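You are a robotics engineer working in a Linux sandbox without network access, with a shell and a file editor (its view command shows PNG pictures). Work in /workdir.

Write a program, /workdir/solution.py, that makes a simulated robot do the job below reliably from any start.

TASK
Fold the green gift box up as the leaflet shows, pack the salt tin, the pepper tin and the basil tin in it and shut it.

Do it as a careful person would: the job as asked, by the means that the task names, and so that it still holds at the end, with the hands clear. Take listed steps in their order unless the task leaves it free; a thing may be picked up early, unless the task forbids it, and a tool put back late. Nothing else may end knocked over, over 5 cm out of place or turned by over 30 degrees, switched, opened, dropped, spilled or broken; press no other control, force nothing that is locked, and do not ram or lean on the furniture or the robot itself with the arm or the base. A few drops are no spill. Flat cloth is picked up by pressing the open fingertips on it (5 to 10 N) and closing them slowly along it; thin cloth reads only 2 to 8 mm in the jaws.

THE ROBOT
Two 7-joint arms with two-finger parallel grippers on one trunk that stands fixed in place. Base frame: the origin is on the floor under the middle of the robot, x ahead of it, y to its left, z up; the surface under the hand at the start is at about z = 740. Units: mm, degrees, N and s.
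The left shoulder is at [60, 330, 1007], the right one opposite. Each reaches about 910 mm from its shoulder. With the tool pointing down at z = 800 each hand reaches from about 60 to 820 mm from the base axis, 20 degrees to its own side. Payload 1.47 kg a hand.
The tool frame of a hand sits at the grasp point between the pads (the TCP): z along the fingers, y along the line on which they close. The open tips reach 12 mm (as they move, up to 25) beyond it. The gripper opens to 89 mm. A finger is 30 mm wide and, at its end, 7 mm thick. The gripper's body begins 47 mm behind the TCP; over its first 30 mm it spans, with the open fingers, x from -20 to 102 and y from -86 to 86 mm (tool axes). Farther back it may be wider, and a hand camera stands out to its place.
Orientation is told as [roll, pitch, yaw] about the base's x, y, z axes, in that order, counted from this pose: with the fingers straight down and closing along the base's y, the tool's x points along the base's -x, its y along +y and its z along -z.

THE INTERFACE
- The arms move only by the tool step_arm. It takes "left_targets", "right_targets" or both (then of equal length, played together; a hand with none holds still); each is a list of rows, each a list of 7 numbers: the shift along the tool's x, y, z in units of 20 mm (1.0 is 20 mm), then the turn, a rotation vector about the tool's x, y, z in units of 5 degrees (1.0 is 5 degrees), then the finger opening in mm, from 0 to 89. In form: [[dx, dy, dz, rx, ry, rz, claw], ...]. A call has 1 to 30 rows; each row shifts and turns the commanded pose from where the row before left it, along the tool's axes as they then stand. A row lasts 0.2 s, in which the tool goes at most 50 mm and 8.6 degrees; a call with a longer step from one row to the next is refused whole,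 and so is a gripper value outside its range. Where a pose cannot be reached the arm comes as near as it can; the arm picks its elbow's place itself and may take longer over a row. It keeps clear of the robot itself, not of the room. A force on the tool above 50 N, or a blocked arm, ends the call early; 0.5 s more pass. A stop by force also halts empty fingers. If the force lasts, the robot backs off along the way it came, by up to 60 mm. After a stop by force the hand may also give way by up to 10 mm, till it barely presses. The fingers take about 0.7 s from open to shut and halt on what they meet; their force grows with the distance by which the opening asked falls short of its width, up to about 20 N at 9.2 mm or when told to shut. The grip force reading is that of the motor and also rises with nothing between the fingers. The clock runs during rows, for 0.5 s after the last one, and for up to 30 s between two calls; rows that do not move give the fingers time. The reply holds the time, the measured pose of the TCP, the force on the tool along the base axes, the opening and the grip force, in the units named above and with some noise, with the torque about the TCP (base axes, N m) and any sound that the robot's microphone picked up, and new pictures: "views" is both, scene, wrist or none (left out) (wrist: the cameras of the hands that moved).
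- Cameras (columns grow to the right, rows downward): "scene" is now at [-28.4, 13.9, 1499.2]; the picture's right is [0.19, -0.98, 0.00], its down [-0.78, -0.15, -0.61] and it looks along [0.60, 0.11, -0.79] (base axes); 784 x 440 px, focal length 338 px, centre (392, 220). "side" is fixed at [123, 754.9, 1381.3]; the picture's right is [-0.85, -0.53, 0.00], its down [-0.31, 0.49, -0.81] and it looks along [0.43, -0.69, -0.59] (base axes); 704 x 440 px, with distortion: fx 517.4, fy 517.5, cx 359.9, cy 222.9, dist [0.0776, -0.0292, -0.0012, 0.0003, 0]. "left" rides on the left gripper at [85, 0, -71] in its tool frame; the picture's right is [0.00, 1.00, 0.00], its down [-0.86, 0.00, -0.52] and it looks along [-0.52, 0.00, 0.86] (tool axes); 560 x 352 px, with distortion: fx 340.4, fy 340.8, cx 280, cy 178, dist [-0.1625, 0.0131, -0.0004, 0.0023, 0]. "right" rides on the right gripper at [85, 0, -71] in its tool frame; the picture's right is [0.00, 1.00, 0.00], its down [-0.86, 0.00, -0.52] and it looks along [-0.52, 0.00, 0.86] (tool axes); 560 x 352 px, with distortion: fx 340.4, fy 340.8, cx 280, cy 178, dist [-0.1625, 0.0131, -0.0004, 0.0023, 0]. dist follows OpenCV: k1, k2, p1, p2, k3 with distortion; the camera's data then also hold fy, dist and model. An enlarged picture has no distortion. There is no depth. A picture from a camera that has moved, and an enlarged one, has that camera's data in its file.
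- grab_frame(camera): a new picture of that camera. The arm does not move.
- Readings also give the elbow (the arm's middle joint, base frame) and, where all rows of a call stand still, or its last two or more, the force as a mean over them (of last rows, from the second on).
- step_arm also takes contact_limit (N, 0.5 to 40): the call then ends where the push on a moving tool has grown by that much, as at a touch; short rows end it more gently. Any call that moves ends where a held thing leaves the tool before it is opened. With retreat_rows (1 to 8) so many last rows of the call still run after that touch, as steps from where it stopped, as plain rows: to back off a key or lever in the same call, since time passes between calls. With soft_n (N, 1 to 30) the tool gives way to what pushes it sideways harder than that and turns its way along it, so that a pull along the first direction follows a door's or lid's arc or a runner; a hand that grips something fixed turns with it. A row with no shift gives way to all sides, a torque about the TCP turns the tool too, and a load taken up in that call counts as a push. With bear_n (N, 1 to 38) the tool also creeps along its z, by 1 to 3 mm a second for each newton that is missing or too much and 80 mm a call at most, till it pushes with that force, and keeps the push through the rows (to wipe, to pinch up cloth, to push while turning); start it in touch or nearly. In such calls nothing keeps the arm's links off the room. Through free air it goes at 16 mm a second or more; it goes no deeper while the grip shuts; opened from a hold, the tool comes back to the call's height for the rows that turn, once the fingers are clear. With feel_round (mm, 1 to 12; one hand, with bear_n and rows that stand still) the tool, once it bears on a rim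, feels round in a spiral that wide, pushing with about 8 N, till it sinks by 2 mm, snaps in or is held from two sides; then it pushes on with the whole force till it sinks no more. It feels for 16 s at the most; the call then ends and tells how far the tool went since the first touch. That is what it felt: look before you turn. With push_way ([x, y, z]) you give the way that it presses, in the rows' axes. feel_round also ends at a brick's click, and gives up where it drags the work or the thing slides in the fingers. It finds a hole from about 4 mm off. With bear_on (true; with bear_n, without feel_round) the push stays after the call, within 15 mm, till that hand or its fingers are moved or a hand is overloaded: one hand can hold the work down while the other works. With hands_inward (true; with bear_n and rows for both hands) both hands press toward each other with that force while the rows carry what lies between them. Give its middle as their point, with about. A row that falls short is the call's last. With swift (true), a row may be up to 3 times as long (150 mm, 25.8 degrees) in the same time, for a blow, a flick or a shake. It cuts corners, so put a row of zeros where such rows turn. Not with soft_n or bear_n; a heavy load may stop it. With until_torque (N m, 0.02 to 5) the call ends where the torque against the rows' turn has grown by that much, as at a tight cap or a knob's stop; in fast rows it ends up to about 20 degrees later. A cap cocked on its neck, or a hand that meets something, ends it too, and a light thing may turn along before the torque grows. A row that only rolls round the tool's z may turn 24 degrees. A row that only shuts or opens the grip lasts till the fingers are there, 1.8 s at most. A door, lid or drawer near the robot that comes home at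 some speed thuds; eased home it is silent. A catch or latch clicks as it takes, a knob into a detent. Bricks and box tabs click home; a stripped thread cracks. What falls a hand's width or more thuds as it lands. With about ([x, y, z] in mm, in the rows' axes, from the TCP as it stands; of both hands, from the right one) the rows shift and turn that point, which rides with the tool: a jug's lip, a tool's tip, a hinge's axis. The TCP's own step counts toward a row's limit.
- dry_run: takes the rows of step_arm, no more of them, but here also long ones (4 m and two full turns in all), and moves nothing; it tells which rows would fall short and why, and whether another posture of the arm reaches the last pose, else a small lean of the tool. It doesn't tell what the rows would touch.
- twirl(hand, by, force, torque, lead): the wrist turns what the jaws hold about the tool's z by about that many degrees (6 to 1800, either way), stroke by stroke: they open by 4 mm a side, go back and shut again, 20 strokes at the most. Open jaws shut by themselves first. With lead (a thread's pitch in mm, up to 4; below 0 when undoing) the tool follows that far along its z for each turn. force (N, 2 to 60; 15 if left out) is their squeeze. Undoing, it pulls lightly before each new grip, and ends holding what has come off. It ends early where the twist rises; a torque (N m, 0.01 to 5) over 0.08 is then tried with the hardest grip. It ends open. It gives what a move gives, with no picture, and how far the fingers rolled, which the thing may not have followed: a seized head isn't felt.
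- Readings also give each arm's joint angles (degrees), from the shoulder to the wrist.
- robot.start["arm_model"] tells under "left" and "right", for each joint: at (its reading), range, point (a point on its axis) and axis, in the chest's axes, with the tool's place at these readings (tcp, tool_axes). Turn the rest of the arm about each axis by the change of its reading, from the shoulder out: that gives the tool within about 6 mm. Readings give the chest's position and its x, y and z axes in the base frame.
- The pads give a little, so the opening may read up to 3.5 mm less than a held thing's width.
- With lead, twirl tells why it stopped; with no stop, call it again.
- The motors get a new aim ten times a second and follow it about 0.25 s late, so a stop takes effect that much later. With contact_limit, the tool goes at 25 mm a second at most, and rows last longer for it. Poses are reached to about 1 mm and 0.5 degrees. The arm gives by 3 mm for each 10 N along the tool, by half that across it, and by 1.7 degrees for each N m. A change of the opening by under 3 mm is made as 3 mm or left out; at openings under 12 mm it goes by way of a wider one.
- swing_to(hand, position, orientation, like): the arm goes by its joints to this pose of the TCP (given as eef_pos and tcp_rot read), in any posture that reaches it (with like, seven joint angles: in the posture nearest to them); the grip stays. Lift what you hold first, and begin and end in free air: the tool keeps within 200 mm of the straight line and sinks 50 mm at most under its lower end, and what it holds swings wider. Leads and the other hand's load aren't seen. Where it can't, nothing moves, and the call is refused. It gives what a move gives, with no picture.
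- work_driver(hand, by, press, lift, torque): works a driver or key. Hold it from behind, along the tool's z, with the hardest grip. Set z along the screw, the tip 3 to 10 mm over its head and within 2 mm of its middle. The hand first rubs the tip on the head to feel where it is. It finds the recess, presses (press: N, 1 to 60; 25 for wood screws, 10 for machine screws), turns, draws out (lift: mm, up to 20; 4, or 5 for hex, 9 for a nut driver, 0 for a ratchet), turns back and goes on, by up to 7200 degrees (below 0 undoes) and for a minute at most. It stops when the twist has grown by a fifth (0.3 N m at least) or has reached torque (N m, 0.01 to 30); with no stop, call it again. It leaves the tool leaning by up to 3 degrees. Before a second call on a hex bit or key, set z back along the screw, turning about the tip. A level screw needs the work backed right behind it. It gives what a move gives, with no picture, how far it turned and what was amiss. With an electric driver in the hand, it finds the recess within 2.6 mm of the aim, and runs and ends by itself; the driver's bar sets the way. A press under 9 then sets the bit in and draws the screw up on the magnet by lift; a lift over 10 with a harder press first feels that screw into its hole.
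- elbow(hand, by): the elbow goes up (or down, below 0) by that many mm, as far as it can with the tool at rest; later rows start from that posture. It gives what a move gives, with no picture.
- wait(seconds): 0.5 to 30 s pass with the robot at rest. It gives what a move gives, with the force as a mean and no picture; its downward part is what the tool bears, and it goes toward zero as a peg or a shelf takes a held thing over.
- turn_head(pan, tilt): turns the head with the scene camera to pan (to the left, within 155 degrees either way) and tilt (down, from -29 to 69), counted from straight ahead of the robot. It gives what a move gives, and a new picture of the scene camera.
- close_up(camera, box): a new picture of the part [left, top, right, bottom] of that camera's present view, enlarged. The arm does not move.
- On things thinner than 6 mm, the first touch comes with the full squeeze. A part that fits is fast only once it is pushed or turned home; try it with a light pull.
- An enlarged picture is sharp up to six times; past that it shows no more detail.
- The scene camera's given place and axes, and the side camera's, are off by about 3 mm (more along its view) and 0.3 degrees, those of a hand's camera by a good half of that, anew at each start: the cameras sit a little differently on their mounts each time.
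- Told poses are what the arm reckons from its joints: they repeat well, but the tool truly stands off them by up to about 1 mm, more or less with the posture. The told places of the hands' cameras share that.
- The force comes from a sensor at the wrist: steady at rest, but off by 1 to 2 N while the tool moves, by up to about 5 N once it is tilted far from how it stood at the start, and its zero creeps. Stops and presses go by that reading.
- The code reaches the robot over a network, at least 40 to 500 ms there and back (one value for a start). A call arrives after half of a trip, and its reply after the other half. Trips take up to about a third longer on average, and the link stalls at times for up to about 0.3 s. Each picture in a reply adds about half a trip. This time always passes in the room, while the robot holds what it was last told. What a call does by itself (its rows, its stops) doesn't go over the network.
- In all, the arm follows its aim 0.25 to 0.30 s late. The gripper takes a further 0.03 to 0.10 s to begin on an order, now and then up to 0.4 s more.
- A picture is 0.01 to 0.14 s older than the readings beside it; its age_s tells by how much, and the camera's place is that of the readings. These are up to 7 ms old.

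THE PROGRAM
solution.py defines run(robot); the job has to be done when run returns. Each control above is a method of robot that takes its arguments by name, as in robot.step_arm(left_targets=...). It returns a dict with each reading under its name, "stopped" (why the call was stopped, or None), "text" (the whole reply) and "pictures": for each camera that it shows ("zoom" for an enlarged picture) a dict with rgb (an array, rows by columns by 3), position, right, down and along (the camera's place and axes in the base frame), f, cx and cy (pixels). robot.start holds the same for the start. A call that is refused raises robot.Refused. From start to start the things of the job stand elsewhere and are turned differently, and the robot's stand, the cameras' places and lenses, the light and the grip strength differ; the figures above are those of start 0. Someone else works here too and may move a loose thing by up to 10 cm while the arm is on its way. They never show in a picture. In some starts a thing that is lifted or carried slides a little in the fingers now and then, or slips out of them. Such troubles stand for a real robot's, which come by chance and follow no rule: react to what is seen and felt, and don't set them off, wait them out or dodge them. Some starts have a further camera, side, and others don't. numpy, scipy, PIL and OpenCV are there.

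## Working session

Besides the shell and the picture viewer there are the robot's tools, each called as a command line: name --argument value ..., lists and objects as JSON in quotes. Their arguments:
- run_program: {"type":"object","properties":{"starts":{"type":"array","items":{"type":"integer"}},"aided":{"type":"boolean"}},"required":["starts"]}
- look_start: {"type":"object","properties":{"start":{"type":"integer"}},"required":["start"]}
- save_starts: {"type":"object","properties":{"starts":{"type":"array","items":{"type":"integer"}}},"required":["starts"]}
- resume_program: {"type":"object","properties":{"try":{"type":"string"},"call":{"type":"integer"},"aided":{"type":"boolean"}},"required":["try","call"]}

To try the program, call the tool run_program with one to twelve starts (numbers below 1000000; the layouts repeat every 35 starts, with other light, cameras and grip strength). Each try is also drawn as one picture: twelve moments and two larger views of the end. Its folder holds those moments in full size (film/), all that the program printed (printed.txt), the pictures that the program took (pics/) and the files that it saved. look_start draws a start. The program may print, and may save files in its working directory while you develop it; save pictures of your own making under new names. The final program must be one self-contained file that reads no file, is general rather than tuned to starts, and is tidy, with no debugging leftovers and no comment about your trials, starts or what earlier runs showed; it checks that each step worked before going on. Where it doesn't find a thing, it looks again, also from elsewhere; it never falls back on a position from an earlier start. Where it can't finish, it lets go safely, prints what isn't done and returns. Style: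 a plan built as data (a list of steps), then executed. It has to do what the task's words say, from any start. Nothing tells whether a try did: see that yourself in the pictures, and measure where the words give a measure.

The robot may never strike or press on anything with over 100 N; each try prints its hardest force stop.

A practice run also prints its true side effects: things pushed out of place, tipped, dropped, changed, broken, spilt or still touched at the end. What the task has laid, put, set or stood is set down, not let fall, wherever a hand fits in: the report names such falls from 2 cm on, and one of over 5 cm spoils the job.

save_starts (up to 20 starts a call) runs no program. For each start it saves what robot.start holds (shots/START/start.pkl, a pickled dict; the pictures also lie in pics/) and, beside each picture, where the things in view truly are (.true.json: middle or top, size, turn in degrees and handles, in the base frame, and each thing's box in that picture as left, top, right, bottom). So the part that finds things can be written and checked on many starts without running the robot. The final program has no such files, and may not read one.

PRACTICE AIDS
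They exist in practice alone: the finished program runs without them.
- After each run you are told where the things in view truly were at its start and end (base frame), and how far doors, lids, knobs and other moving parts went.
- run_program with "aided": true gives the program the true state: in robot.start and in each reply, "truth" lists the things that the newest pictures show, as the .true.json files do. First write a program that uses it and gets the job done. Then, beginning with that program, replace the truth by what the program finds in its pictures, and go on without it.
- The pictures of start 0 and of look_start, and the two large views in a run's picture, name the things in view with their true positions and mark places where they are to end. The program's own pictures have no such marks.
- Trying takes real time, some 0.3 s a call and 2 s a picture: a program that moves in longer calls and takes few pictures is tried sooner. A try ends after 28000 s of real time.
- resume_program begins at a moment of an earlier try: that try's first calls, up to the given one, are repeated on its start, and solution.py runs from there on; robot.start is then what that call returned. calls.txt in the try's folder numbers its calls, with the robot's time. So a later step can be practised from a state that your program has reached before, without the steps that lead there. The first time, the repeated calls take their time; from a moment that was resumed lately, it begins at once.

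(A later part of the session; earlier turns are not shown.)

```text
truly, at the end (base frame, mm): green gift box middle [471.0, -30.0, 741.0], turned -91.0 degrees; salt tin middle [476.0, 12.0, 752.0], turned -1.0 degrees; green gift box inside top [475.0, -30.0, 743.0], turned -91.0 degrees; pepper tin middle [478.0, -72.0, 752.0], turned -180.0 degrees; basil tin middle [476.0, -30.0, 752.0], turned 179.0 degrees; green gift box right wall top middle [469.0, -115.0, 805.0], turned to 89.3 degrees (shut 90.0, open 0.0); green gift box right outer wall middle [469.0, -119.0, 773.0], turned to 89.6 degrees (shut 90.0, open 0.0); green gift box right front ear middle [439.0, -115.0, 772.0], turned to 89.5 degrees (shut 90.0, open 0.0); green gift box right lid wing middle [471.0, -107.0, 779.0], turned to 90.4 degrees (shut 90.0, open 0.0); green gift box right inner wall middle [469.0, -112.0, 774.0], turned to 90.1 degrees (shut 90.0, open 0.0); green gift box right back ear middle [499.0, -116.0, 771.0], turned to 89.5 degrees (shut 90.0, open 0.0); green gift box left wall top middle [472.0, 55.0, 804.0], turned to 93.6 degrees (shut 90.0, open 0.0); green gift box left outer wall middle [472.0, 58.0, 773.0], turned to 89.6 degrees (shut 90.0, open 0.0); green gift box left front ear middle [441.0, 55.0, 772.0], turned to 89.5 degrees (shut 90.0, open 0.0); green gift box lid middle [471.0, -30.0, 802.0], turned to 91.3 degrees (shut 90.0, open 0.0); green gift box left lid wing middle [473.0, 47.0, 779.0], turned to 90.4 degrees (shut 90.0, open 0.0)
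truly, parts that move: green gift box tuck flap turns from 90 (shut) to 0 (open) degrees: -0 at the start, -1.1 to 119.8 on the way, 88.2 at the end; green gift box lid turns from 90 (shut) to 0 (open) degrees: -0 at the start, -37.5 to 91.3 on the way, 91.3 at the end; green gift box right lid wing turns from 90 (shut) to 0 (open) degrees: 0 at the start, -1.4 to 152.4 on the way, 90.4 at the end; green gift box left lid wing turns from 90 (shut) to 0 (open) degrees: 0 at the start, 0 to 152.2 on the way, 90.4 at the end; green gift box back wall turns from 90 (shut) to 0 (open) degrees: -0 at the start, -0 to 136 on the way, 91.2 at the end; green gift box left inner wall turns from 90 (shut) to 0 (open) degrees: 0 at the start, 0 to 113.3 on the way, 85.7 at the end; green gift box right back ear turns from 90 (shut) to 0 (open) degrees: 0 at the start, -2 to 153.9 on the way, 89.5 at the end; green gift box left wall top turns from 90 (shut) to 0 (open) degrees: 0 at the start, 0 to 94.8 on the way, 93.6 at the end
ok 561

start 116: the program ran to its end; ended at 1178 s after 560 calls; force stops 0; side effects: none; picture: runs/092_start116/film.png
truly, at the start (base frame, mm): green gift box middle [468.0, 97.0, 741.0], turned -53.0 degrees; salt tin middle [381.0, 329.0, 749.0], turned -8.0 degrees; green gift box inside top [471.0, 99.0, 743.0], turned -53.0 degrees; pepper tin middle [424.0, -156.0, 749.0], turned 138.0 degrees; basil tin middle [457.0, -289.0, 749.0], turned 93.0 degrees; green gift box left back ear middle [469.0, 234.0, 741.0], turned to 0.0 degrees (shut 90.0, open 0.0); green gift box left outer wall middle [395.0, 193.0, 741.0], turned to -0.0 degrees (shut 90.0, open 0.0); green gift box left wall top middle [374.0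, 220.0, 741.0], turned to 0.0 degrees (shut 90.0, open 0.0); green gift box back wall middle [536.0, 148.0, 741.0], turned to -0.0 degrees (shut 90.0, open 0.0); green gift box left inner wall middle [354.0, 248.0, 741.0], turned to 0.0 degrees (shut 90.0, open 0.0); green gift box left lid wing middle [543.0, 279.0, 741.0], turned to 0.0 degrees (shut 90.0, open 0.0); green gift box left front ear middle [335.0, 133.0, 741.0], turned to -0.0 degrees (shut 90.0, open 0.0); green gift box lid middle [603.0, 199.0, 741.0], turned to -0.0 degrees (shut 90.0, open 0.0); green gift box front wall middle [399.0, 46.0, 741.0], turned to 0.0 degrees (shut 90.0, open 0.0); green gift box right back ear middle [600.0, 60.0, 741.0], turned to 0.0 degrees (shut 90.0, open 0.0); green gift box tuck flap middle [667.0, 247.0, 741.0], turned to -0.0 degrees (shut 90.0, open 0.0)
truly, at the end (base frame, mm): green gift box middle [478.0, 22.0, 741.0], turned -91.0 degrees; salt tin middle [486.0, 64.0, 752.0], turned -2.0 degrees; green gift box inside top [482.0, 22.0, 743.0], turned -91.0 degrees; pepper tin middle [486.0, -20.0, 752.0], turned 180.0 degrees; basil tin middle [483.0, 22.0, 752.0], turned 179.0 degrees; green gift box left wall top middle [479.0, 107.0, 804.0], turned to 93.1 degrees (shut 90.0, open 0.0); green gift box left outer wall middle [479.0, 110.0, 773.0], turned to 89.6 degrees (shut 90.0, open 0.0); green gift box left front ear middle [449.0, 107.0, 772.0], turned to 89.5 degrees (shut 90.0, open 0.0); green gift box left lid wing middle [480.0, 99.0, 780.0], turned to 89.0 degrees (shut 90.0, open 0.0); green gift box left inner wall middle [479.0, 103.0, 773.0], turned to 86.2 degrees (shut 90.0, open 0.0); green gift box left back ear middle [509.0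, 107.0, 771.0], turned to 89.5 degrees (shut 90.0, open 0.0); green gift box right wall top middle [478.0, -63.0, 805.0], turned to 90.0 degrees (shut 90.0, open 0.0); green gift box right outer wall middle [477.0, -67.0, 773.0], turned to 89.6 degrees (shut 90.0, open 0.0); green gift box right front ear middle [447.0, -63.0, 772.0], turned to 89.5 degrees (shut 90.0, open 0.0); green gift box right lid wing middle [478.0, -55.0, 780.0], turned to 89.0 degrees (shut 90.0, open 0.0); green gift box right inner wall middle [478.0, -59.0, 774.0], turned to 89.3 degrees (shut 90.0, open 0.0)
truly, parts that move: green gift box left back ear turns from 90 (shut) to 0 (open) degrees: 0 at the start, -0.7 to 150.4 on the way, 89.5 at the end; green gift box left outer wall turns from 90 (shut) to 0 (open) degrees: -0 at the start, -0 to 90.4 on the way, 89.6 at the end; green gift box left wall top turns from 90 (shut) to 0 (open) degrees: 0 at the start, 0 to 94.2 on the way, 93.1 at the end; green gift box back wall turns from 90 (shut) to 0 (open) degrees: -0 at the start, -0 to 134.7 on the way, 91.2 at the end; green gift box left inner wall turns from 90 (shut) to 0 (open) degrees: 0 at the start, 0 to 110.6 on the way, 86.2 at the end; green gift box left lid wing turns from 90 (shut) to 0 (open) degrees: 0 at the start, 0 to 148.7 on the way, 89 at the end; green gift box left front ear turns from 90 (shut) to 0 (open) degrees: -0 at the start, -39.1 to 146 on the way, 89.5 at the end; green gift box lid turns from 90 (shut) to 0 (open) degrees: -0 at the start, -37.4 to 90.7 on the way, 90.7 at the end
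ok 560

start 123: the program ran to its end; ended at 1186 s after 596 calls; force stops 0; side effects: none; picture: runs/092_start123/film.png
truly, at the start (base frame, mm): green gift box middle [473.0, -99.0, 741.0], turned -79.0 degrees; salt tin middle [448.0, 224.0, 749.0], turned 63.0 degrees; green gift box inside top [477.0, -98.0, 743.0], turned -79.0 degrees; pepper tin middle [523.0, -402.0, 749.0], turned -147.0 degrees; basil tin middle [676.0, -296.0, 749.0], turned 156.0 degrees; green gift box left inner wall middle [438.0, 87.0, 741.0], turned to 0.0 degrees (shut 90.0, open 0.0); green gift box left wall top middle [444.0, 53.0, 741.0], turned to 0.0 degrees (shut 90.0, open 0.0); green gift box left outer wall middle [451.0, 19.0, 741.0], turned to -0.0 degrees (shut 90.0, open 0.0); green gift box right inner wall middle [508.0, -285.0, 741.0], turned to 0.0 degrees (shut 90.0, open 0.0); green gift box left back ear middle [536.0, 24.0, 741.0], turned to 0.0 degrees (shut 90.0, open 0.0); green gift box right wall top middle [502.0, -251.0, 741.0], turned to 0.0 degrees (shut 90.0, open 0.0); green gift box left front ear middle [370.0, -8.0, 741.0], turned to -0.0 degrees (shut 90.0, open 0.0); green gift box right front ear middle [410.0, -221.0, 741.0], turned to -0.0 degrees (shut 90.0, open 0.0); green gift box right outer wall middle [495.0, -217.0, 741.0], turned to -0.0 degrees (shut 90.0, open 0.0); green gift box left lid wing middle [621.0, 31.0, 741.0], turned to 0.0 degrees (shut 90.0, open 0.0); green gift box back wall middle [557.0, -83.0, 741.0], turned to -0.0 degrees (shut 90.0, open 0.0)
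truly, at the end (base frame, mm): green gift box middle [470.0, -55.0, 741.0], turned -90.0 degrees; salt tin middle [478.0, -12.0, 752.0], turned -1.0 degrees; green gift box inside top [474.0, -55.0, 743.0], turned -90.0 degrees; pepper tin middle [480.0, -98.0, 752.0], turned 1.0 degrees; basil tin middle [474.0, -54.0, 752.0], turned -180.0 degrees; green gift box right wall top middle [470.0, -141.0, 805.0], turned to 89.2 degrees (shut 90.0, open 0.0); green gift box right outer wall middle [470.0, -144.0, 773.0], turned to 89.6 degrees (shut 90.0, open 0.0); green gift box right front ear middle [440.0, -140.0, 772.0], turned to 89.5 degrees (shut 90.0, open 0.0); green gift box right lid wing middle [471.0, -133.0, 779.0], turned to 89.1 degrees (shut 90.0, open 0.0); green gift box right inner wall middle [470.0, -137.0, 774.0], turned to 90.1 degrees (shut 90.0, open 0.0); green gift box right back ear middle [500.0, -140.0, 771.0], turned to 89.5 degrees (shut 90.0, open 0.0); green gift box lid middle [470.0, -55.0, 802.0], turned to 91.4 degrees (shut 90.0, open 0.0); green gift box front wall middle [416.0, -55.0, 773.0], turned to 89.3 degrees (shut 90.0, open 0.0); green gift box tuck flap middle [419.0, -55.0, 772.0], turned to 88.2 degrees (shut 90.0, open 0.0); green gift box left wall top middle [470.0, 30.0, 804.0], turned to 92.9 degrees (shut 90.0, open 0.0); green gift box back wall middle [523.0, -55.0, 773.0], turned to 91.1 degrees (shut 90.0, open 0.0)
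truly, parts that move: green gift box left inner wall turns from 90 (shut) to 0 (open) degrees: 0 at the start, 0 to 112.7 on the way, 86.4 at the end; green gift box left wall top turns from 90 (shut) to 0 (open) degrees: 0 at the start, 0 to 94.1 on the way, 92.9 at the end; green gift box left outer wall turns from 90 (shut) to 0 (open) degrees: -0 at the start, -0 to 90.4 on the way, 89.6 at the end; green gift box right inner wall turns from 90 (shut) to 0 (open) degrees: 0 at the start, 0 to 117.6 on the way, 90.1 at the end; green gift box left back ear turns from 90 (shut) to 0 (open) degrees: 0 at the start, 0 to 149 on the way, 89.5 at the end; green gift box right wall top turns from 90 (shut) to 0 (open) degrees: 0 at the start, 0 to 90.9 on the way, 89.2 at the end; green gift box left front ear turns from 90 (shut) to 0 (open) degrees: -0 at the start, -45.1 to 146 on the way, 89.5 at the end; green gift box right front ear turns from 90 (shut) to 0 (open) degrees: -0 at the start, -45.1 to 145.6 on the way, 89.5 at the end
Trouble in 'pack the pepper tin': the right hand has no proper hold
ok 596

start 121: the program ran to its end; ended at 1205 s after 566 calls; force stops 0; side effects: none; picture: runs/092_start121/film.png
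truly, at the start (base frame, mm): green gift box middle [617.0, -41.0, 741.0], turned -159.0 degrees; salt tin middle [560.0, 167.0, 749.0], turned 120.0 degrees; green gift box inside top [619.0, -45.0, 743.0], turned -159.0 degrees; pepper tin middle [641.0, -375.0, 749.0], turned 2.0 degrees; basil tin middle [465.0, -356.0, 749.0], turned -151.0 degrees; green gift box right front ear middle [486.0, -1.0, 741.0], turned to -0.0 degrees (shut 90.0, open 0.0); green gift box front wall middle [587.0, 38.0, 741.0], turned to 0.0 degrees (shut 90.0, open 0.0); green gift box right lid wing middle [584.0, -236.0, 741.0], turned to 0.0 degrees (shut 90.0, open 0.0); green gift box right back ear middle [546.0, -159.0, 741.0], turned to 0.0 degrees (shut 90.0, open 0.0); green gift box right outer wall middle [505.0, -84.0, 741.0], turned to -0.0 degrees (shut 90.0, open 0.0); green gift box right inner wall middle [441.0, -109.0, 741.0], turned to 0.0 degrees (shut 90.0, open 0.0); green gift box left front ear middle [689.0, 76.0, 741.0], turned to -0.0 degrees (shut 90.0, open 0.0); green gift box right wall top middle [473.0, -97.0, 741.0], turned to 0.0 degrees (shut 90.0, open 0.0); green gift box left outer wall middle [730.0, 1.0, 741.0], turned to -0.0 degrees (shut 90.0, open 0.0); green gift box back wall middle [648.0, -122.0, 741.0], turned to -0.0 degrees (shut 90.0, open 0.0); green gift box lid middle [678.0, -200.0, 741.0], turned to -0.0 degrees (shut 90.0, open 0.0)
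truly, at the end (base frame, mm): green gift box middle [479.0, -49.0, 741.0], turned -89.0 degrees; salt tin middle [484.0, -7.0, 752.0], turned 0.0 degrees; green gift box inside top [483.0, -49.0, 743.0], turned -89.0 degrees; pepper tin middle [485.0, -91.0, 752.0], turned 2.0 degrees; basil tin middle [482.0, -48.0, 752.0], turned -179.0 degrees; green gift box right wall top middle [480.0, -135.0, 804.0], turned to 92.9 degrees (shut 90.0, open 0.0); green gift box right outer wall middle [480.0, -138.0, 773.0], turned to 89.6 degrees (shut 90.0, open 0.0); green gift box right front ear middle [450.0, -135.0, 772.0], turned to 89.5 degrees (shut 90.0, open 0.0); green gift box right lid wing middle [481.0, -127.0, 779.0], turned to 89.5 degrees (shut 90.0, open 0.0); green gift box right inner wall middle [480.0, -131.0, 773.0], turned to 86.4 degrees (shut 90.0, open 0.0); green gift box right back ear middle [510.0, -134.0, 771.0], turned to 89.5 degrees (shut 90.0, open 0.0); green gift box lid middle [480.0, -49.0, 802.0], turned to 91.3 degrees (shut 90.0, open 0.0); green gift box left wall top middle [478.0, 36.0, 804.0], turned to 93.2 degrees (shut 90.0, open 0.0); green gift box front wall middle [425.0, -50.0, 773.0], turned to 89.3 degrees (shut 90.0, open 0.0); green gift box tuck flap middle [428.0, -50.0, 772.0], turned to 88.3 degrees (shut 90.0, open 0.0); green gift box left outer wall middle [478.0, 39.0, 773.0], turned to 89.6 degrees (shut 90.0, open 0.0)
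truly, parts that move: green gift box right front ear turns from 90 (shut) to 0 (open) degrees: -0 at the start, -27.9 to 144.8 on the way, 89.5 at the end; green gift box front wall turns from 90 (shut) to 0 (open) degrees: 0 at the start, 0 to 146.8 on the way, 89.3 at the end; green gift box right lid wing turns from 90 (shut) to 0 (open) degrees: 0 at the start, -1.8 to 150.9 on the way, 89.5 at the end; green gift box right back ear turns from 90 (shut) to 0 (open) degrees: 0 at the start, -2.8 to 151.5 on the way, 89.5 at the end; green gift box right outer wall turns from 90 (shut) to 0 (open) degrees: -0 at the start, -0 to 90.4 on the way, 89.6 at the end; green gift box right inner wall turns from 90 (shut) to 0 (open) degrees: 0 at the start, 0 to 114.5 on the way, 86.4 at the end; green gift box left front ear turns from 90 (shut) to 0 (open) degrees: -0 at the start, -27.9 to 145.8 on the way, 89.5 at the end; green gift box right wall top turns from 90 (shut) to 0 (open) degrees: 0 at the start, 0 to 94.1 on the way, 92.9 at the end
ok 566

start 109: the program ran to its end; ended at 1272 s after 609 calls; force stops 0; side effects: none; picture: runs/092_start109/film.png
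truly, at the start (base frame, mm): green gift box middle [516.0, 43.0, 741.0], turned -33.0 degrees; salt tin middle [458.0, 357.0, 749.0], turned 99.0 degrees; green gift box inside top [518.0, 46.0, 743.0], turned -33.0 degrees; pepper tin middle [570.0, -216.0, 749.0], turned 127.0 degrees; basil tin middle [444.0, -220.0, 749.0], turned -122.0 degrees; green gift box left lid wing middle [525.0, 240.0, 741.0], turned to 0.0 degrees (shut 90.0, open 0.0); green gift box left back ear middle [471.0, 173.0, 741.0], turned to 0.0 degrees (shut 90.0, open 0.0); green gift box left wall top middle [386.0, 128.0, 741.0], turned to -0.0 degrees (shut 90.0, open 0.0); green gift box left inner wall middle [357.0, 146.0, 741.0], turned to 0.0 degrees (shut 90.0, open 0.0); green gift box left outer wall middle [415.0, 109.0, 741.0], turned to -0.0 degrees (shut 90.0, open 0.0); green gift box lid middle [608.0, 185.0, 741.0], turned to -0.0 degrees (shut 90.0, open 0.0); green gift box back wall middle [563.0, 115.0, 741.0], turned to -0.0 degrees (shut 90.0, open 0.0); green gift box tuck flap middle [652.0, 252.0, 741.0], turned to -0.0 degrees (shut 90.0, open 0.0); green gift box front wall middle [469.0, -28.0, 741.0], turned to 0.0 degrees (shut 90.0, open 0.0); green gift box right front ear middle [561.0, -87.0, 741.0], turned to -0.0 degrees (shut 90.0, open 0.0); green gift box left front ear middle [379.0, 32.0, 741.0], turned to -0.0 degrees (shut 90.0, open 0.0)
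truly, at the end (base frame, mm): green gift box middle [476.0, 51.0, 741.0], turned -90.0 degrees; salt tin middle [481.0, 94.0, 752.0], turned -1.0 degrees; green gift box inside top [480.0, 51.0, 743.0], turned -90.0 degrees; pepper tin middle [482.0, 7.0, 752.0], turned -180.0 degrees; basil tin middle [478.0, 52.0, 752.0], turned -1.0 degrees; green gift box left wall top middle [476.0, 136.0, 805.0], turned to 89.2 degrees (shut 90.0, open 0.0); green gift box left outer wall middle [476.0, 139.0, 773.0], turned to 89.6 degrees (shut 90.0, open 0.0); green gift box left front ear middle [446.0, 136.0, 772.0], turned to 89.5 degrees (shut 90.0, open 0.0); green gift box left lid wing middle [477.0, 128.0, 779.0], turned to 89.0 degrees (shut 90.0, open 0.0); green gift box left inner wall middle [476.0, 132.0, 774.0], turned to 90.2 degrees (shut 90.0, open 0.0); green gift box left back ear middle [506.0, 136.0, 771.0], turned to 89.5 degrees (shut 90.0, open 0.0); green gift box lid middle [476.0, 51.0, 803.0], turned to 90.9 degrees (shut 90.0, open 0.0); green gift box right wall top middle [475.0, -34.0, 804.0], turned to 93.1 degrees (shut 90.0, open 0.0); green gift box tuck flap middle [424.0, 51.0, 773.0], turned to 88.7 degrees (shut 90.0, open 0.0); green gift box front wall middle [421.0, 51.0, 773.0], turned to 89.2 degrees (shut 90.0, open 0.0); green gift box back wall middle [529.0, 50.0, 773.0], turned to 91.1 degrees (shut 90.0, open 0.0)
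truly, parts that move: green gift box left lid wing turns from 90 (shut) to 0 (open) degrees: 0 at the start, 0 to 148.3 on the way, 89 at the end; green gift box left back ear turns from 90 (shut) to 0 (open) degrees: 0 at the start, -0.1 to 150.6 on the way, 89.5 at the end; green gift box left wall top turns from 90 (shut) to 0 (open) degrees: -0 at the start, -0 to 92.6 on the way, 89.2 at the end; green gift box left inner wall turns from 90 (shut) to 0 (open) degrees: 0 at the start, 0 to 110.8 on the way, 90.2 at the end; green gift box left outer wall turns from 90 (shut) to 0 (open) degrees: -0 at the start, -0 to 90.4 on the way, 89.6 at the end; green gift box lid turns from 90 (shut) to 0 (open) degrees: -0 at the start, -37 to 90.9 on the way, 90.9 at the end; green gift box back wall turns from 90 (shut) to 0 (open) degrees: -0 at the start, -0.1 to 134.1 on the way, 91.1 at the end; green gift box tuck flap turns from 90 (shut) to 0 (open) degrees: -0 at the start, -1.3 to 118.9 on the way, 88.7 at the end
Trouble in 'move tins out of the way': the right hand met something on its way
ok 609

start 105: the program ran to its end; ended at 1326 s after 559 calls; force stops 0; side effects: none; picture: runs/092_start105/film.png
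truly, at the start (base frame, mm): green gift box middle [633.0, 2.0, 741.0], turned 40.0 degrees; salt tin middle [478.0, 387.0, 749.0], turned -159.0 degrees; green gift box inside top [631.0, 5.0, 743.0], turned 40.0 degrees; pepper tin middle [525.0, -264.0, 749.0], turned 123.0 degrees; basil tin middle [675.0, -268.0, 749.0], turned -125.0 degrees; green gift box tuck flap middle [471.0, 192.0, 741.0], turned to -0.0 degrees (shut 90.0, open 0.0); green gift box left lid wing middle [447.0, 66.0, 741.0], turned to 0.0 degrees (shut 90.0, open 0.0); green gift box lid middle [523.0, 131.0, 741.0], turned to -0.0 degrees (shut 90.0, open 0.0); green gift box left back ear middle [496.0, -5.0, 741.0], turned to 0.0 degrees (shut 90.0, open 0.0); green gift box back wall middle [578.0, 67.0, 741.0], turned to -0.0 degrees (shut 90.0, open 0.0); green gift box right lid wing middle [599.0, 196.0, 741.0], turned to 0.0 degrees (shut 90.0, open 0.0); green gift box right back ear middle [661.0, 136.0, 741.0], turned to 0.0 degrees (shut 90.0, open 0.0); green gift box left outer wall middle [542.0, -76.0, 741.0], turned to -0.0 degrees (shut 90.0, open 0.0); green gift box left inner wall middle [489.0, -121.0, 741.0], turned to 0.0 degrees (shut 90.0, open 0.0); green gift box left wall top middle [515.0, -99.0, 741.0], turned to 0.0 degrees (shut 90.0, open 0.0); green gift box right outer wall middle [725.0, 80.0, 741.0], turned to -0.0 degrees (shut 90.0, open 0.0)
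truly, at the end (base frame, mm): green gift box middle [479.0, 27.0, 741.0], turned -92.0 degrees; salt tin middle [487.0, 71.0, 752.0], turned 177.0 degrees; green gift box inside top [483.0, 26.0, 743.0], turned -92.0 degrees; pepper tin middle [484.0, -16.0, 752.0], turned 179.0 degrees; basil tin middle [486.0, 28.0, 752.0], turned -1.0 degrees; green gift box left wall top middle [482.0, 112.0, 805.0], turned to 90.0 degrees (shut 90.0, open 0.0); green gift box left outer wall middle [482.0, 115.0, 773.0], turned to 89.6 degrees (shut 90.0, open 0.0); green gift box left front ear middle [452.0, 113.0, 772.0], turned to 89.5 degrees (shut 90.0, open 0.0); green gift box left lid wing middle [483.0, 103.0, 779.0], turned to 90.5 degrees (shut 90.0, open 0.0); green gift box left inner wall middle [482.0, 108.0, 774.0], turned to 89.3 degrees (shut 90.0, open 0.0); green gift box left back ear middle [512.0, 111.0, 771.0], turned to 89.5 degrees (shut 90.0, open 0.0); green gift box right wall top middle [476.0, -59.0, 804.0], turned to 92.6 degrees (shut 90.0, open 0.0); green gift box right outer wall middle [476.0, -62.0, 773.0], turned to 89.6 degrees (shut 90.0, open 0.0); green gift box right front ear middle [446.0, -58.0, 772.0], turned to 89.5 degrees (shut 90.0, open 0.0); green gift box right lid wing middle [478.0, -51.0, 779.0], turned to 89.1 degrees (shut 90.0, open 0.0); green gift box right inner wall middle [477.0, -55.0, 773.0], turned to 86.8 degrees (shut 90.0, open 0.0)
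truly, parts that move: green gift box tuck flap turns from 90 (shut) to 0 (open) degrees: -0 at the start, -0.5 to 117.1 on the way, 88.2 at the end; green gift box left lid wing turns from 90 (shut) to 0 (open) degrees: 0 at the start, 0 to 152.3 on the way, 90.5 at the end; green gift box lid turns from 90 (shut) to 0 (open) degrees: -0 at the start, -36.6 to 91.4 on the way, 91.4 at the end; green gift box left back ear turns from 90 (shut) to 0 (open) degrees: 0 at the start, -1.4 to 151.1 on the way, 89.5 at the end; green gift box back wall turns from 90 (shut) to 0 (open) degrees: -0 at the start, -0.1 to 135.9 on the way, 91 at the end; green gift box right lid wing turns from 90 (shut) to 0 (open) degrees: 0 at the start, -1.6 to 150.1 on the way, 89.1 at the end; green gift box right back ear turns from 90 (shut) to 0 (open) degrees: 0 at the start, -1.9 to 150.2 on the way, 89.5 at the end; green gift box left outer wall turns from 90 (shut) to 0 (open) degrees: -0 at the start, -0 to 90.4 on the way, 89.6 at the end
ok 559

start 106: the program ran to its end; ended at 1136 s after 602 calls; force stops 0; side effects: none; picture: runs/092_start106/film.png
truly, at the start (base frame, mm): green gift box middle [528.0, 142.0, 741.0], turned -97.0 degrees; salt tin middle [709.0, 336.0, 749.0], turned -150.0 degrees; green gift box inside top [532.0, 141.0, 743.0], turned -97.0 degrees; pepper tin middle [610.0, -196.0, 749.0], turned -70.0 degrees; basil tin middle [698.0, -133.0, 749.0], turned 118.0 degrees; green gift box left wall top middle [548.0, 295.0, 741.0], turned to 0.0 degrees (shut 90.0, open 0.0); green gift box left inner wall middle [552.0, 329.0, 741.0], turned to 0.0 degrees (shut 90.0, open 0.0); green gift box left front ear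 middle [459.0, 260.0, 741.0], turned to -0.0 degrees (shut 90.0, open 0.0); green gift box left outer wall middle [543.0, 261.0, 741.0], turned to -0.0 degrees (shut 90.0, open 0.0); green gift box right inner wall middle [504.0, -46.0, 741.0], turned to 0.0 degrees (shut 90.0, open 0.0); green gift box left back ear middle [625.0, 239.0, 741.0], turned to 0.0 degrees (shut 90.0, open 0.0); green gift box right wall top middle [508.0, -12.0, 741.0], turned to 0.0 degrees (shut 90.0, open 0.0); green gift box front wall middle [444.0, 153.0, 741.0], turned to 0.0 degrees (shut 90.0, open 0.0); green gift box right outer wall middle [513.0, 23.0, 741.0], turned to -0.0 degrees (shut 90.0, open 0.0); green gift box right front ear middle [431.0, 45.0, 741.0], turned to -0.0 degrees (shut 90.0, open 0.0); green gift box back wall middle [613.0, 131.0, 741.0], turned to -0.0 degrees (shut 90.0, open 0.0)
truly, at the end (base frame, mm): green gift box middle [489.0, 45.0, 741.0], turned -91.0 degrees; salt tin middle [495.0, 97.0, 752.0], turned 179.0 degrees; green gift box inside top [493.0, 45.0, 743.0], turned -91.0 degrees; pepper tin middle [494.0, -9.0, 752.0], turned -1.0 degrees; basil tin middle [655.0, -198.0, 749.0], turned 118.0 degrees; green gift box left lid wing middle [535.0, 122.0, 861.0], turned to 89.7 degrees (shut 90.0, open 0.0); green gift box left wall top middle [490.0, 130.0, 804.0], turned to 91.0 degrees (shut 90.0, open 0.0); green gift box left front ear middle [460.0, 131.0, 772.0], turned to 89.5 degrees (shut 90.0, open 0.0); green gift box left outer wall middle [490.0, 134.0, 773.0], turned to 89.6 degrees (shut 90.0, open 0.0); green gift box tuck flap middle [550.0, 44.0, 924.0], turned to 62.7 degrees (shut 90.0, open 0.0); green gift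 box left inner wall middle [490.0, 127.0, 773.0], turned to 88.4 degrees (shut 90.0, open 0.0); green gift box left back ear middle [520.0, 130.0, 771.0], turned to 89.5 degrees (shut 90.0, open 0.0); green gift box lid middle [556.0, 44.0, 855.0], turned to -16.1 degrees (shut 90.0, open 0.0); green gift box right lid wing middle [533.0, -33.0, 861.0], turned to 89.2 degrees (shut 90.0, open 0.0); green gift box right wall top middle [488.0, -40.0, 805.0], turned to 90.4 degrees (shut 90.0, open 0.0); green gift box front wall middle [435.0, 46.0, 773.0], turned to 89.5 degrees (shut 90.0, open 0.0)
truly, parts that move: green gift box left wall top turns from 90 (shut) to 0 (open) degrees: 0 at the start, 0 to 92.8 on the way, 91 at the end; green gift box left inner wall turns from 90 (shut) to 0 (open) degrees: 0 at the start, 0 to 112.6 on the way, 88.4 at the end; green gift box left front ear turns from 90 (shut) to 0 (open) degrees: -0 at the start, -27.9 to 145.2 on the way, 89.5 at the end; green gift box left outer wall turns from 90 (shut) to 0 (open) degrees: -0 at the start, -0 to 90.4 on the way, 89.6 at the end; green gift box right inner wall turns from 90 (shut) to 0 (open) degrees: 0 at the start, 0 to 116.9 on the way, 88.9 at the end; green gift box left back ear turns from 90 (shut) to 0 (open) degrees: 0 at the start, -0.6 to 151.1 on the way, 89.5 at the end; green gift box right wall top turns from 90 (shut) to 0 (open) degrees: 0 at the start, 0 to 91.9 on the way, 90.4 at the end; green gift box front wall turns from 90 (shut) to 0 (open) degrees: 0 at the start, 0 to 147 on the way, 89.5 at the end
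Trouble in 'pack the salt tin': the left hand has no proper hold
Trouble in 'pack the basil tin': the right hand has no proper hold
Trouble in 'pack the basil tin': the basil tin is not where it was
Trouble in 'pack the basil tin': the basil tin is not where it was
Trouble in 'pack the basil tin': the basil tin is not where it was
Trouble in 'pack the basil tin': the basil tin is not where it was
Not done: 20 pack the basil tin
```

```bash
cd /workdir; awk '/STEP 20 /{f=1} f' runs/092_start106/trace.txt | sed -E 's/ q=\[[^]]*\]//g; s/\|.*@/@/; s/, /,/g' | grep -v " rest" | cut -c1-200 | head -90; awk '/STEP 16 /{f=1} /STEP 17 /{f=0} f' runs/092_start106/trace.txt | sed -E 's/ q=\[[^]]*\]//g; s/\|.*@/@/; s/, /,/g' | grep -v " rest" | cut -c1-200 | head -40
```

```text
STEP 20 pack the basil tin (call 472) table=[390.3,486.5,-297.5]
  [473] close_up
  [474] close_up
TIN basil [695.8,-133.1,118.0] err=[-2.2,-0.1,0.0]
  [475] dry_run
  [476] t=941.3 pick_tin/approach R p=[684,-112,940] F=[0,0,0] g=60.0  @489,45,-1
  [477] t=943.1 pick_tin/approach R p=[684,-111,867] F=[0,0,0] g=60.0  @489,45,-1
  [478] t=944.3 hand_view/wait L p=[440,340,1020] F=[0,1,0] g=0.0 R p=[684,-111,867] F=[0,0,0] g=60.0  @489,45,-1
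  [479] grab_frame
TIN basil [696.9,-132.9,118.0] err=[-1.1,0.1,0.0]
  [480] t=945.8 take/approach R p=[692,-123,799] F=[0,0,0] g=60.0  @489,45,-1
  [481] t=947.7 take/slide_on R p=[695,-128,769] F=[0,0,0] g=60.0  @489,45,-1
  [482] t=949.5 slide_on/grip R p=[695,-128,769] F=[0,0,0] g=28.0  @489,45,-1
  [483] t=950.7 slide_on/wait L p=[440,340,1020] F=[0,0,0] g=0.0 R p=[695,-128,769] F=[0,0,0] g=28.0  @489,45,-1
  [484] t=952.6 let_go R p=[686,-114,853] F=[0,-1,0] g=28.0  @489,45,-1
  [488] close_up
LOOK [488] [489.7,45.2,-0.8] err=[0.7,0.2,0.2] LID=-11/-16 tu=57/63 lw=91/90 rw=89/89 0.8s [-52.1,5.1,0] [53.9,5.9,0] [97.0,172.7,-61]
  [489] t=961.5 look_inside/look_inside R p=[480,9,985] F=[-1,1,-1] g=88.3  @489,45,-1
  [490] t=962.7 hand_view/wait L p=[440,340,1020] F=[0,0,0] g=0.0 R p=[480,9,985] F=[-1,1,-1] g=88.3  @489,45,-1
  [491] grab_frame
  [493] t=966.4 look_inside/rest R p=[440,-341,1020] F=[0,0,0] g=88.3  @489,45,-1
  [494] t=967.3 look_inside/rest R p=[440,-340,1020] F=[0,0,-1] g=88.3  @489,45,-1
TIN salt [494.3,97.5,0.0] err=[-0.7,0.5,1.0]
TIN pepper [492.8,-9.3,-1.0] err=[-1.2,-0.3,0.0]
INSIDE salt=[-52,4,1]/[-52.1,5.1,12.0]y0t0 pepper=[54,4,0]/[53.9,5.9,12.0]y0t0
  [495] close_up
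  [496] close_up
TIN basil [657.8,-53.2,117.0] err=[-2.2,1.8,-1.0]
  [497] t=971.1 lower_onto/approach R p=[658,-107,940] F=[-1,0,-1] g=0.0  @489,45,-1
  [498] t=972.7 lower_onto/approach R p=[658,-107,902] F=[-1,1,-1] g=0.0  @489,45,-1
  [499] t=974.1 drag_tin/lower_onto R p=[658,-86,852] F=[-1,1,-1] g=0.0  @489,45,-1
  [500] t=979.3 drag_tin/lower_onto R p=[658,-61,790] F=[-1,1,-1] g=0.0  @489,45,-1
  [501] t=981.8 lower_onto/touch_down R p=[658,-62,782] F=[-1,1,0] g=0.0 stopped in row 9 (right hand): the force on the tool changed @489,45,-1
  [502] t=982.8 drag_tin/press R p=[658,-61,782] F=[-3,-1,6] g=0.0  @489,45,-1
  [503] t=989.3 park_tin/drag_tin R p=[654,-205,782] F=[0,2,4] g=0.0  @489,45,-1
  [504] t=991.1 park_tin/drag_tin R p=[652,-206,798] F=[-1,1,-1] g=0.0  @489,45,-1
  [505] t=992.4 park_tin/drag_tin R p=[652,-240,881] F=[-1,1,-1] g=0.0  @489,45,-1
  [506] t=993.5 approach/lift R p=[652,-240,936] F=[-1,1,-1] g=0.0  @489,45,-1
  [507] t=996.0 pick_tin/approach R p=[640,-176,937] F=[0,0,-1] g=60.0  @489,45,-1
  [508] t=997.0 pick_tin/approach R p=[638,-175,863] F=[0,0,0] g=60.0  @489,45,-1
  [509] t=998.1 hand_view/wait L p=[440,340,1020] F=[0,0,0] g=0.0 R p=[639,-176,863] F=[0,0,-1] g=60.0  @489,45,-1
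  [510] grab_frame
TIN basil [653.4,-197.1,117.0] err=[-1.6,0.9,-1.0]
  [511] t=1000.5 let_go R p=[632,-160,947] F=[0,0,-1] g=60.0  @489,45,-1
  [515] close_up
LOOK [515] [489.7,45.2,-1.0] err=[0.7,0.2,0.0] LID=-11/-16 tu=57/63 lw=91/90 rw=90/89 0.7s [-52.1,5.1,0] [53.9,5.9,0] [240.1,170.2,-61]
  [516] t=1008.1 look_inside/look_inside R p=[478,10,985] F=[-1,1,-1] g=88.8  @489,45,-1
  [517] t=1009.2 hand_view/wait L p=[440,340,1020] F=[-1,0,0] g=0.0 R p=[479,9,985] F=[-1,1,-1] g=88.8  @489,45,-1
  [518] grab_frame
  [520] t=1012.9 look_inside/rest R p=[440,-341,1020] F=[-1,0,-1] g=88.8  @489,45,-1
  [521] t=1013.9 look_inside/rest R p=[440,-340,1020] F=[0,0,-1] g=88.8  @489,45,-1
TIN salt [494.3,96.9,-1.0] err=[-0.7,-0.1,0.0]
TIN pepper [493.1,-8.9,-1.0] err=[-0.9,0.1,0.0]
INSIDE salt=[-52,4,0]/[-52.1,5.1,12.0]y0t0 pepper=[54,4,0]/[53.9,5.9,12.0]y0t0
  [522] close_up
  [523] close_up
TIN basil [653.1,-197.7,118.0] err=[-1.9,0.3,0.0]
  [524] t=1017.9 lower_onto/approach R p=[654,-252,940] F=[-1,1,-1] g=0.0  @489,45,-1
  [525] t=1018.9 lower_onto/approach R p=[653,-252,903] F=[-1,0,-1] g=0.0  @489,45,-1
  [526] t=1020.2 drag_tin/lower_onto R p=[652,-231,852] F=[-1,1,-1] g=0.0  @489,45,-1
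  [527] t=1025.2 drag_tin/lower_onto R p=[653,-207,791] F=[-1,1,-1] g=0.0  @489,45,-1
  [528] t=1027.8 lower_onto/touch_down R p=[653,-208,782] F=[-1,1,0] g=0.0 stopped in row 9 (right hand): the force on the tool changed @489,45,-1
  [529] t=1028.8 drag_tin/press R p=[654,-207,782] F=[-1,0,5] g=0.0  @489,45,-1
  [530] t=1029.7 park_tin/drag_tin R p=[654,-207,782] F=[-2,0,6] g=0.0  @489,45,-1
  [531] t=1031.5 park_tin/drag_tin R p=[652,-206,797] F=[-1,1,-1] g=0.0  @489,45,-1
  [532] t=1032.8 park_tin/drag_tin R p=[652,-240,880] F=[-1,0,-1] g=0.0  @489,45,-1
  [533] t=1033.9 approach/lift R p=[652,-240,937] F=[-1,1,-1] g=0.0  @489,45,-1
  [534] t=1036.5 pick_tin/approach R p=[639,-174,937] F=[0,0,0] g=60.0  @489,45,-1
  [535] t=1037.6 pick_tin/approach R p=[639,-175,865] F=[0,0,0] g=60.0  @489,45,-1
  [536] t=1038.8 hand_view/wait L p=[440,340,1020] F=[0,0,0] g=0.0 R p=[639,-175,864] F=[0,0,-1] g=60.0  @489,45,-1
  [537] grab_frame
TIN basil [654.5,-198.0,117.0] err=[-1.5,0.0,-1.0]
  [538] t=1041.1 let_go R p=[631,-158,948] F=[0,0,-1] g=60.0  @489,45,-1
  [542] close_up
LOOK [542] [489.7,45.2,-0.8] err=[0.7,0.2,0.2] LID=-11/-16 tu=57/63 lw=91/90 rw=90/89 0.6s [-52.1,5.1,0] [53.9,5.9,0] [240.0,171.2,-61]
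  [543] t=1048.6 look_inside/look_inside R p=[479,10,984] F=[-1,0,-1] g=88.8  @489,45,-1
  [544] t=1049.8 hand_view/wait L p=[440,340,1020] F=[0,0,0] g=0.0 R p=[479,9,985] F=[-2,1,-1] g=88.8  @489,45,-1
  [545] grab_frame
  [547] t=1053.5 look_inside/rest R p=[440,-339,1020] F=[-1,1,-1] g=88.8  @489,45,-1
  [548] t=1054.4 look_inside/rest R p=[440,-340,1020] F=[-1,0,-1] g=88.8  @489,45,-1
TIN salt [493.6,97.5,-1.0] err=[-1.4,0.5,0.0]
TIN pepper [492.5,-8.3,-1.0] err=[-1.5,0.7,0.0]
INSIDE salt=[-52,3,0]/[-52.1,5.1,12.0]y0t0 pepper=[53,4,0]/[53.9,5.9,12.0]y0t0
  [549] close_up
  [550] close_up
TIN basil [653.7,-197.8,118.0] err=[-2.3,0.2,0.0]
  [551] t=1058.5 lower_onto/approach R p=[653,-253,940] F=[-1,1,-1] g=0.0  @489,45,-1
  [552] t=1060.2 lower_onto/approach R p=[653,-252,903] F=[-1,1,-1] g=0.0  @489,45,-1
  [553] t=1061.4 drag_tin/lower_onto R p=[654,-231,852] F=[-1,1,-1] g=0.0  @489,45,-1
  [554] t=1066.5 drag_tin/lower_onto R p=[654,-207,790] F=[-1,0,-1] g=0.0  @489,45,-1
STEP 16 pack the salt tin (call 346) table=[390.3,486.5,-297.5]
  [347] close_up
  [348] close_up
TIN salt [708.7,333.7,30.0] err=[-0.3,-2.3,0.0]
  [349] close_up
TIN pepper [607.7,-195.1,110.0] err=[-2.3,0.9,0.0]
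  [350] close_up
TIN basil [695.4,-132.3,118.0] err=[-2.6,0.7,0.0]
  [351] dry_run
  [352] t=753.0 pick_tin/approach L p=[686,321,940] F=[-1,0,0] g=60.0  @489,45,-1
  [353] t=754.1 pick_tin/approach L p=[686,320,868] F=[-1,0,0] g=60.0  @489,45,-1
  [354] t=755.4 hand_view/wait L p=[686,320,867] F=[-1,0,0] g=60.0 R p=[441,-340,1020] F=[0,0,-1] g=40.0  @489,45,-1
  [355] grab_frame
TIN salt [710.7,336.7,30.0] err=[1.7,0.7,0.0]
  [356] t=756.9 take/approach L p=[701,331,800] F=[-1,0,0] g=60.0  @489,45,-1
  [357] t=758.8 take/slide_on L p=[707,334,770] F=[-1,0,0] g=60.0  @489,45,-1
  [358] t=760.4 slide_on/grip L p=[707,334,770] F=[0,0,0] g=40.0  @489,45,-1
  [359] t=761.5 slide_on/wait L p=[707,334,770] F=[-1,0,0] g=40.0 R p=[441,-340,1020] F=[0,0,-1] g=40.0  @489,45,-1
  [360] t=763.0 pack_tin/pick_tin L p=[706,334,805] F=[-1,0,-1] g=40.0  @489,45,-1
  [361] t=763.9 pack_tin/approach L p=[686,328,808] F=[-1,0,0] g=28.0 stopped in row 1 (left hand): the held thing left the tool;  @489,45,-1
  [362] t=766.0 pack_tin/approach L p=[470,256,848] F=[-1,0,0] g=28.0  @489,45,-1
  [363] t=767.8 let_go L p=[453,255,931] F=[-1,0,0] g=28.0  @489,45,-1
  [367] close_up
LOOK [367] [489.4,44.9,-0.8] err=[0.4,-0.1,0.2] LID=-12/-16 tu=58/63 lw=90/90 rw=90/89 0.7s [-295.8,213.9,27] [238.9,125.2,-69] [174.3,212.1,-61]
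  [368] t=776.2 look_inside/look_inside R p=[478,9,985] F=[-1,1,-1] g=88.8  @489,45,-1
  [369] t=777.4 hand_view/wait L p=[440,340,1020] F=[-1,0,0] g=28.0 R p=[478,9,985] F=[-1,1,-1] g=88.8  @489,45,-1
  [370] grab_frame
  [372] t=781.7 look_inside/rest R p=[440,-341,1020] F=[0,0,-1] g=88.8  @489,45,-1
  [373] t=782.6 look_inside/rest R p=[440,-340,1020] F=[-1,1,-1] g=88.8  @489,45,-1
INSIDE
  [374] close_up
  [375] close_up
TIN salt [706.6,333.9,25.0] err=[-1.4,-3.1,-1.0]
  [376] close_up
TIN pepper [607.8,-195.4,110.0] err=[-2.2,0.6,0.0]
  [377] close_up
TIN basil [695.4,-132.6,118.0] err=[-2.6,0.4,0.0]
  [378] dry_run
  [379] t=786.8 pick_tin/approach L p=[683,324,940] F=[-1,0,0] g=60.0  @489,45,-1
  [380] t=787.8 pick_tin/approach L p=[683,322,868] F=[-1,0,0] g=60.0  @489,45,-1
```

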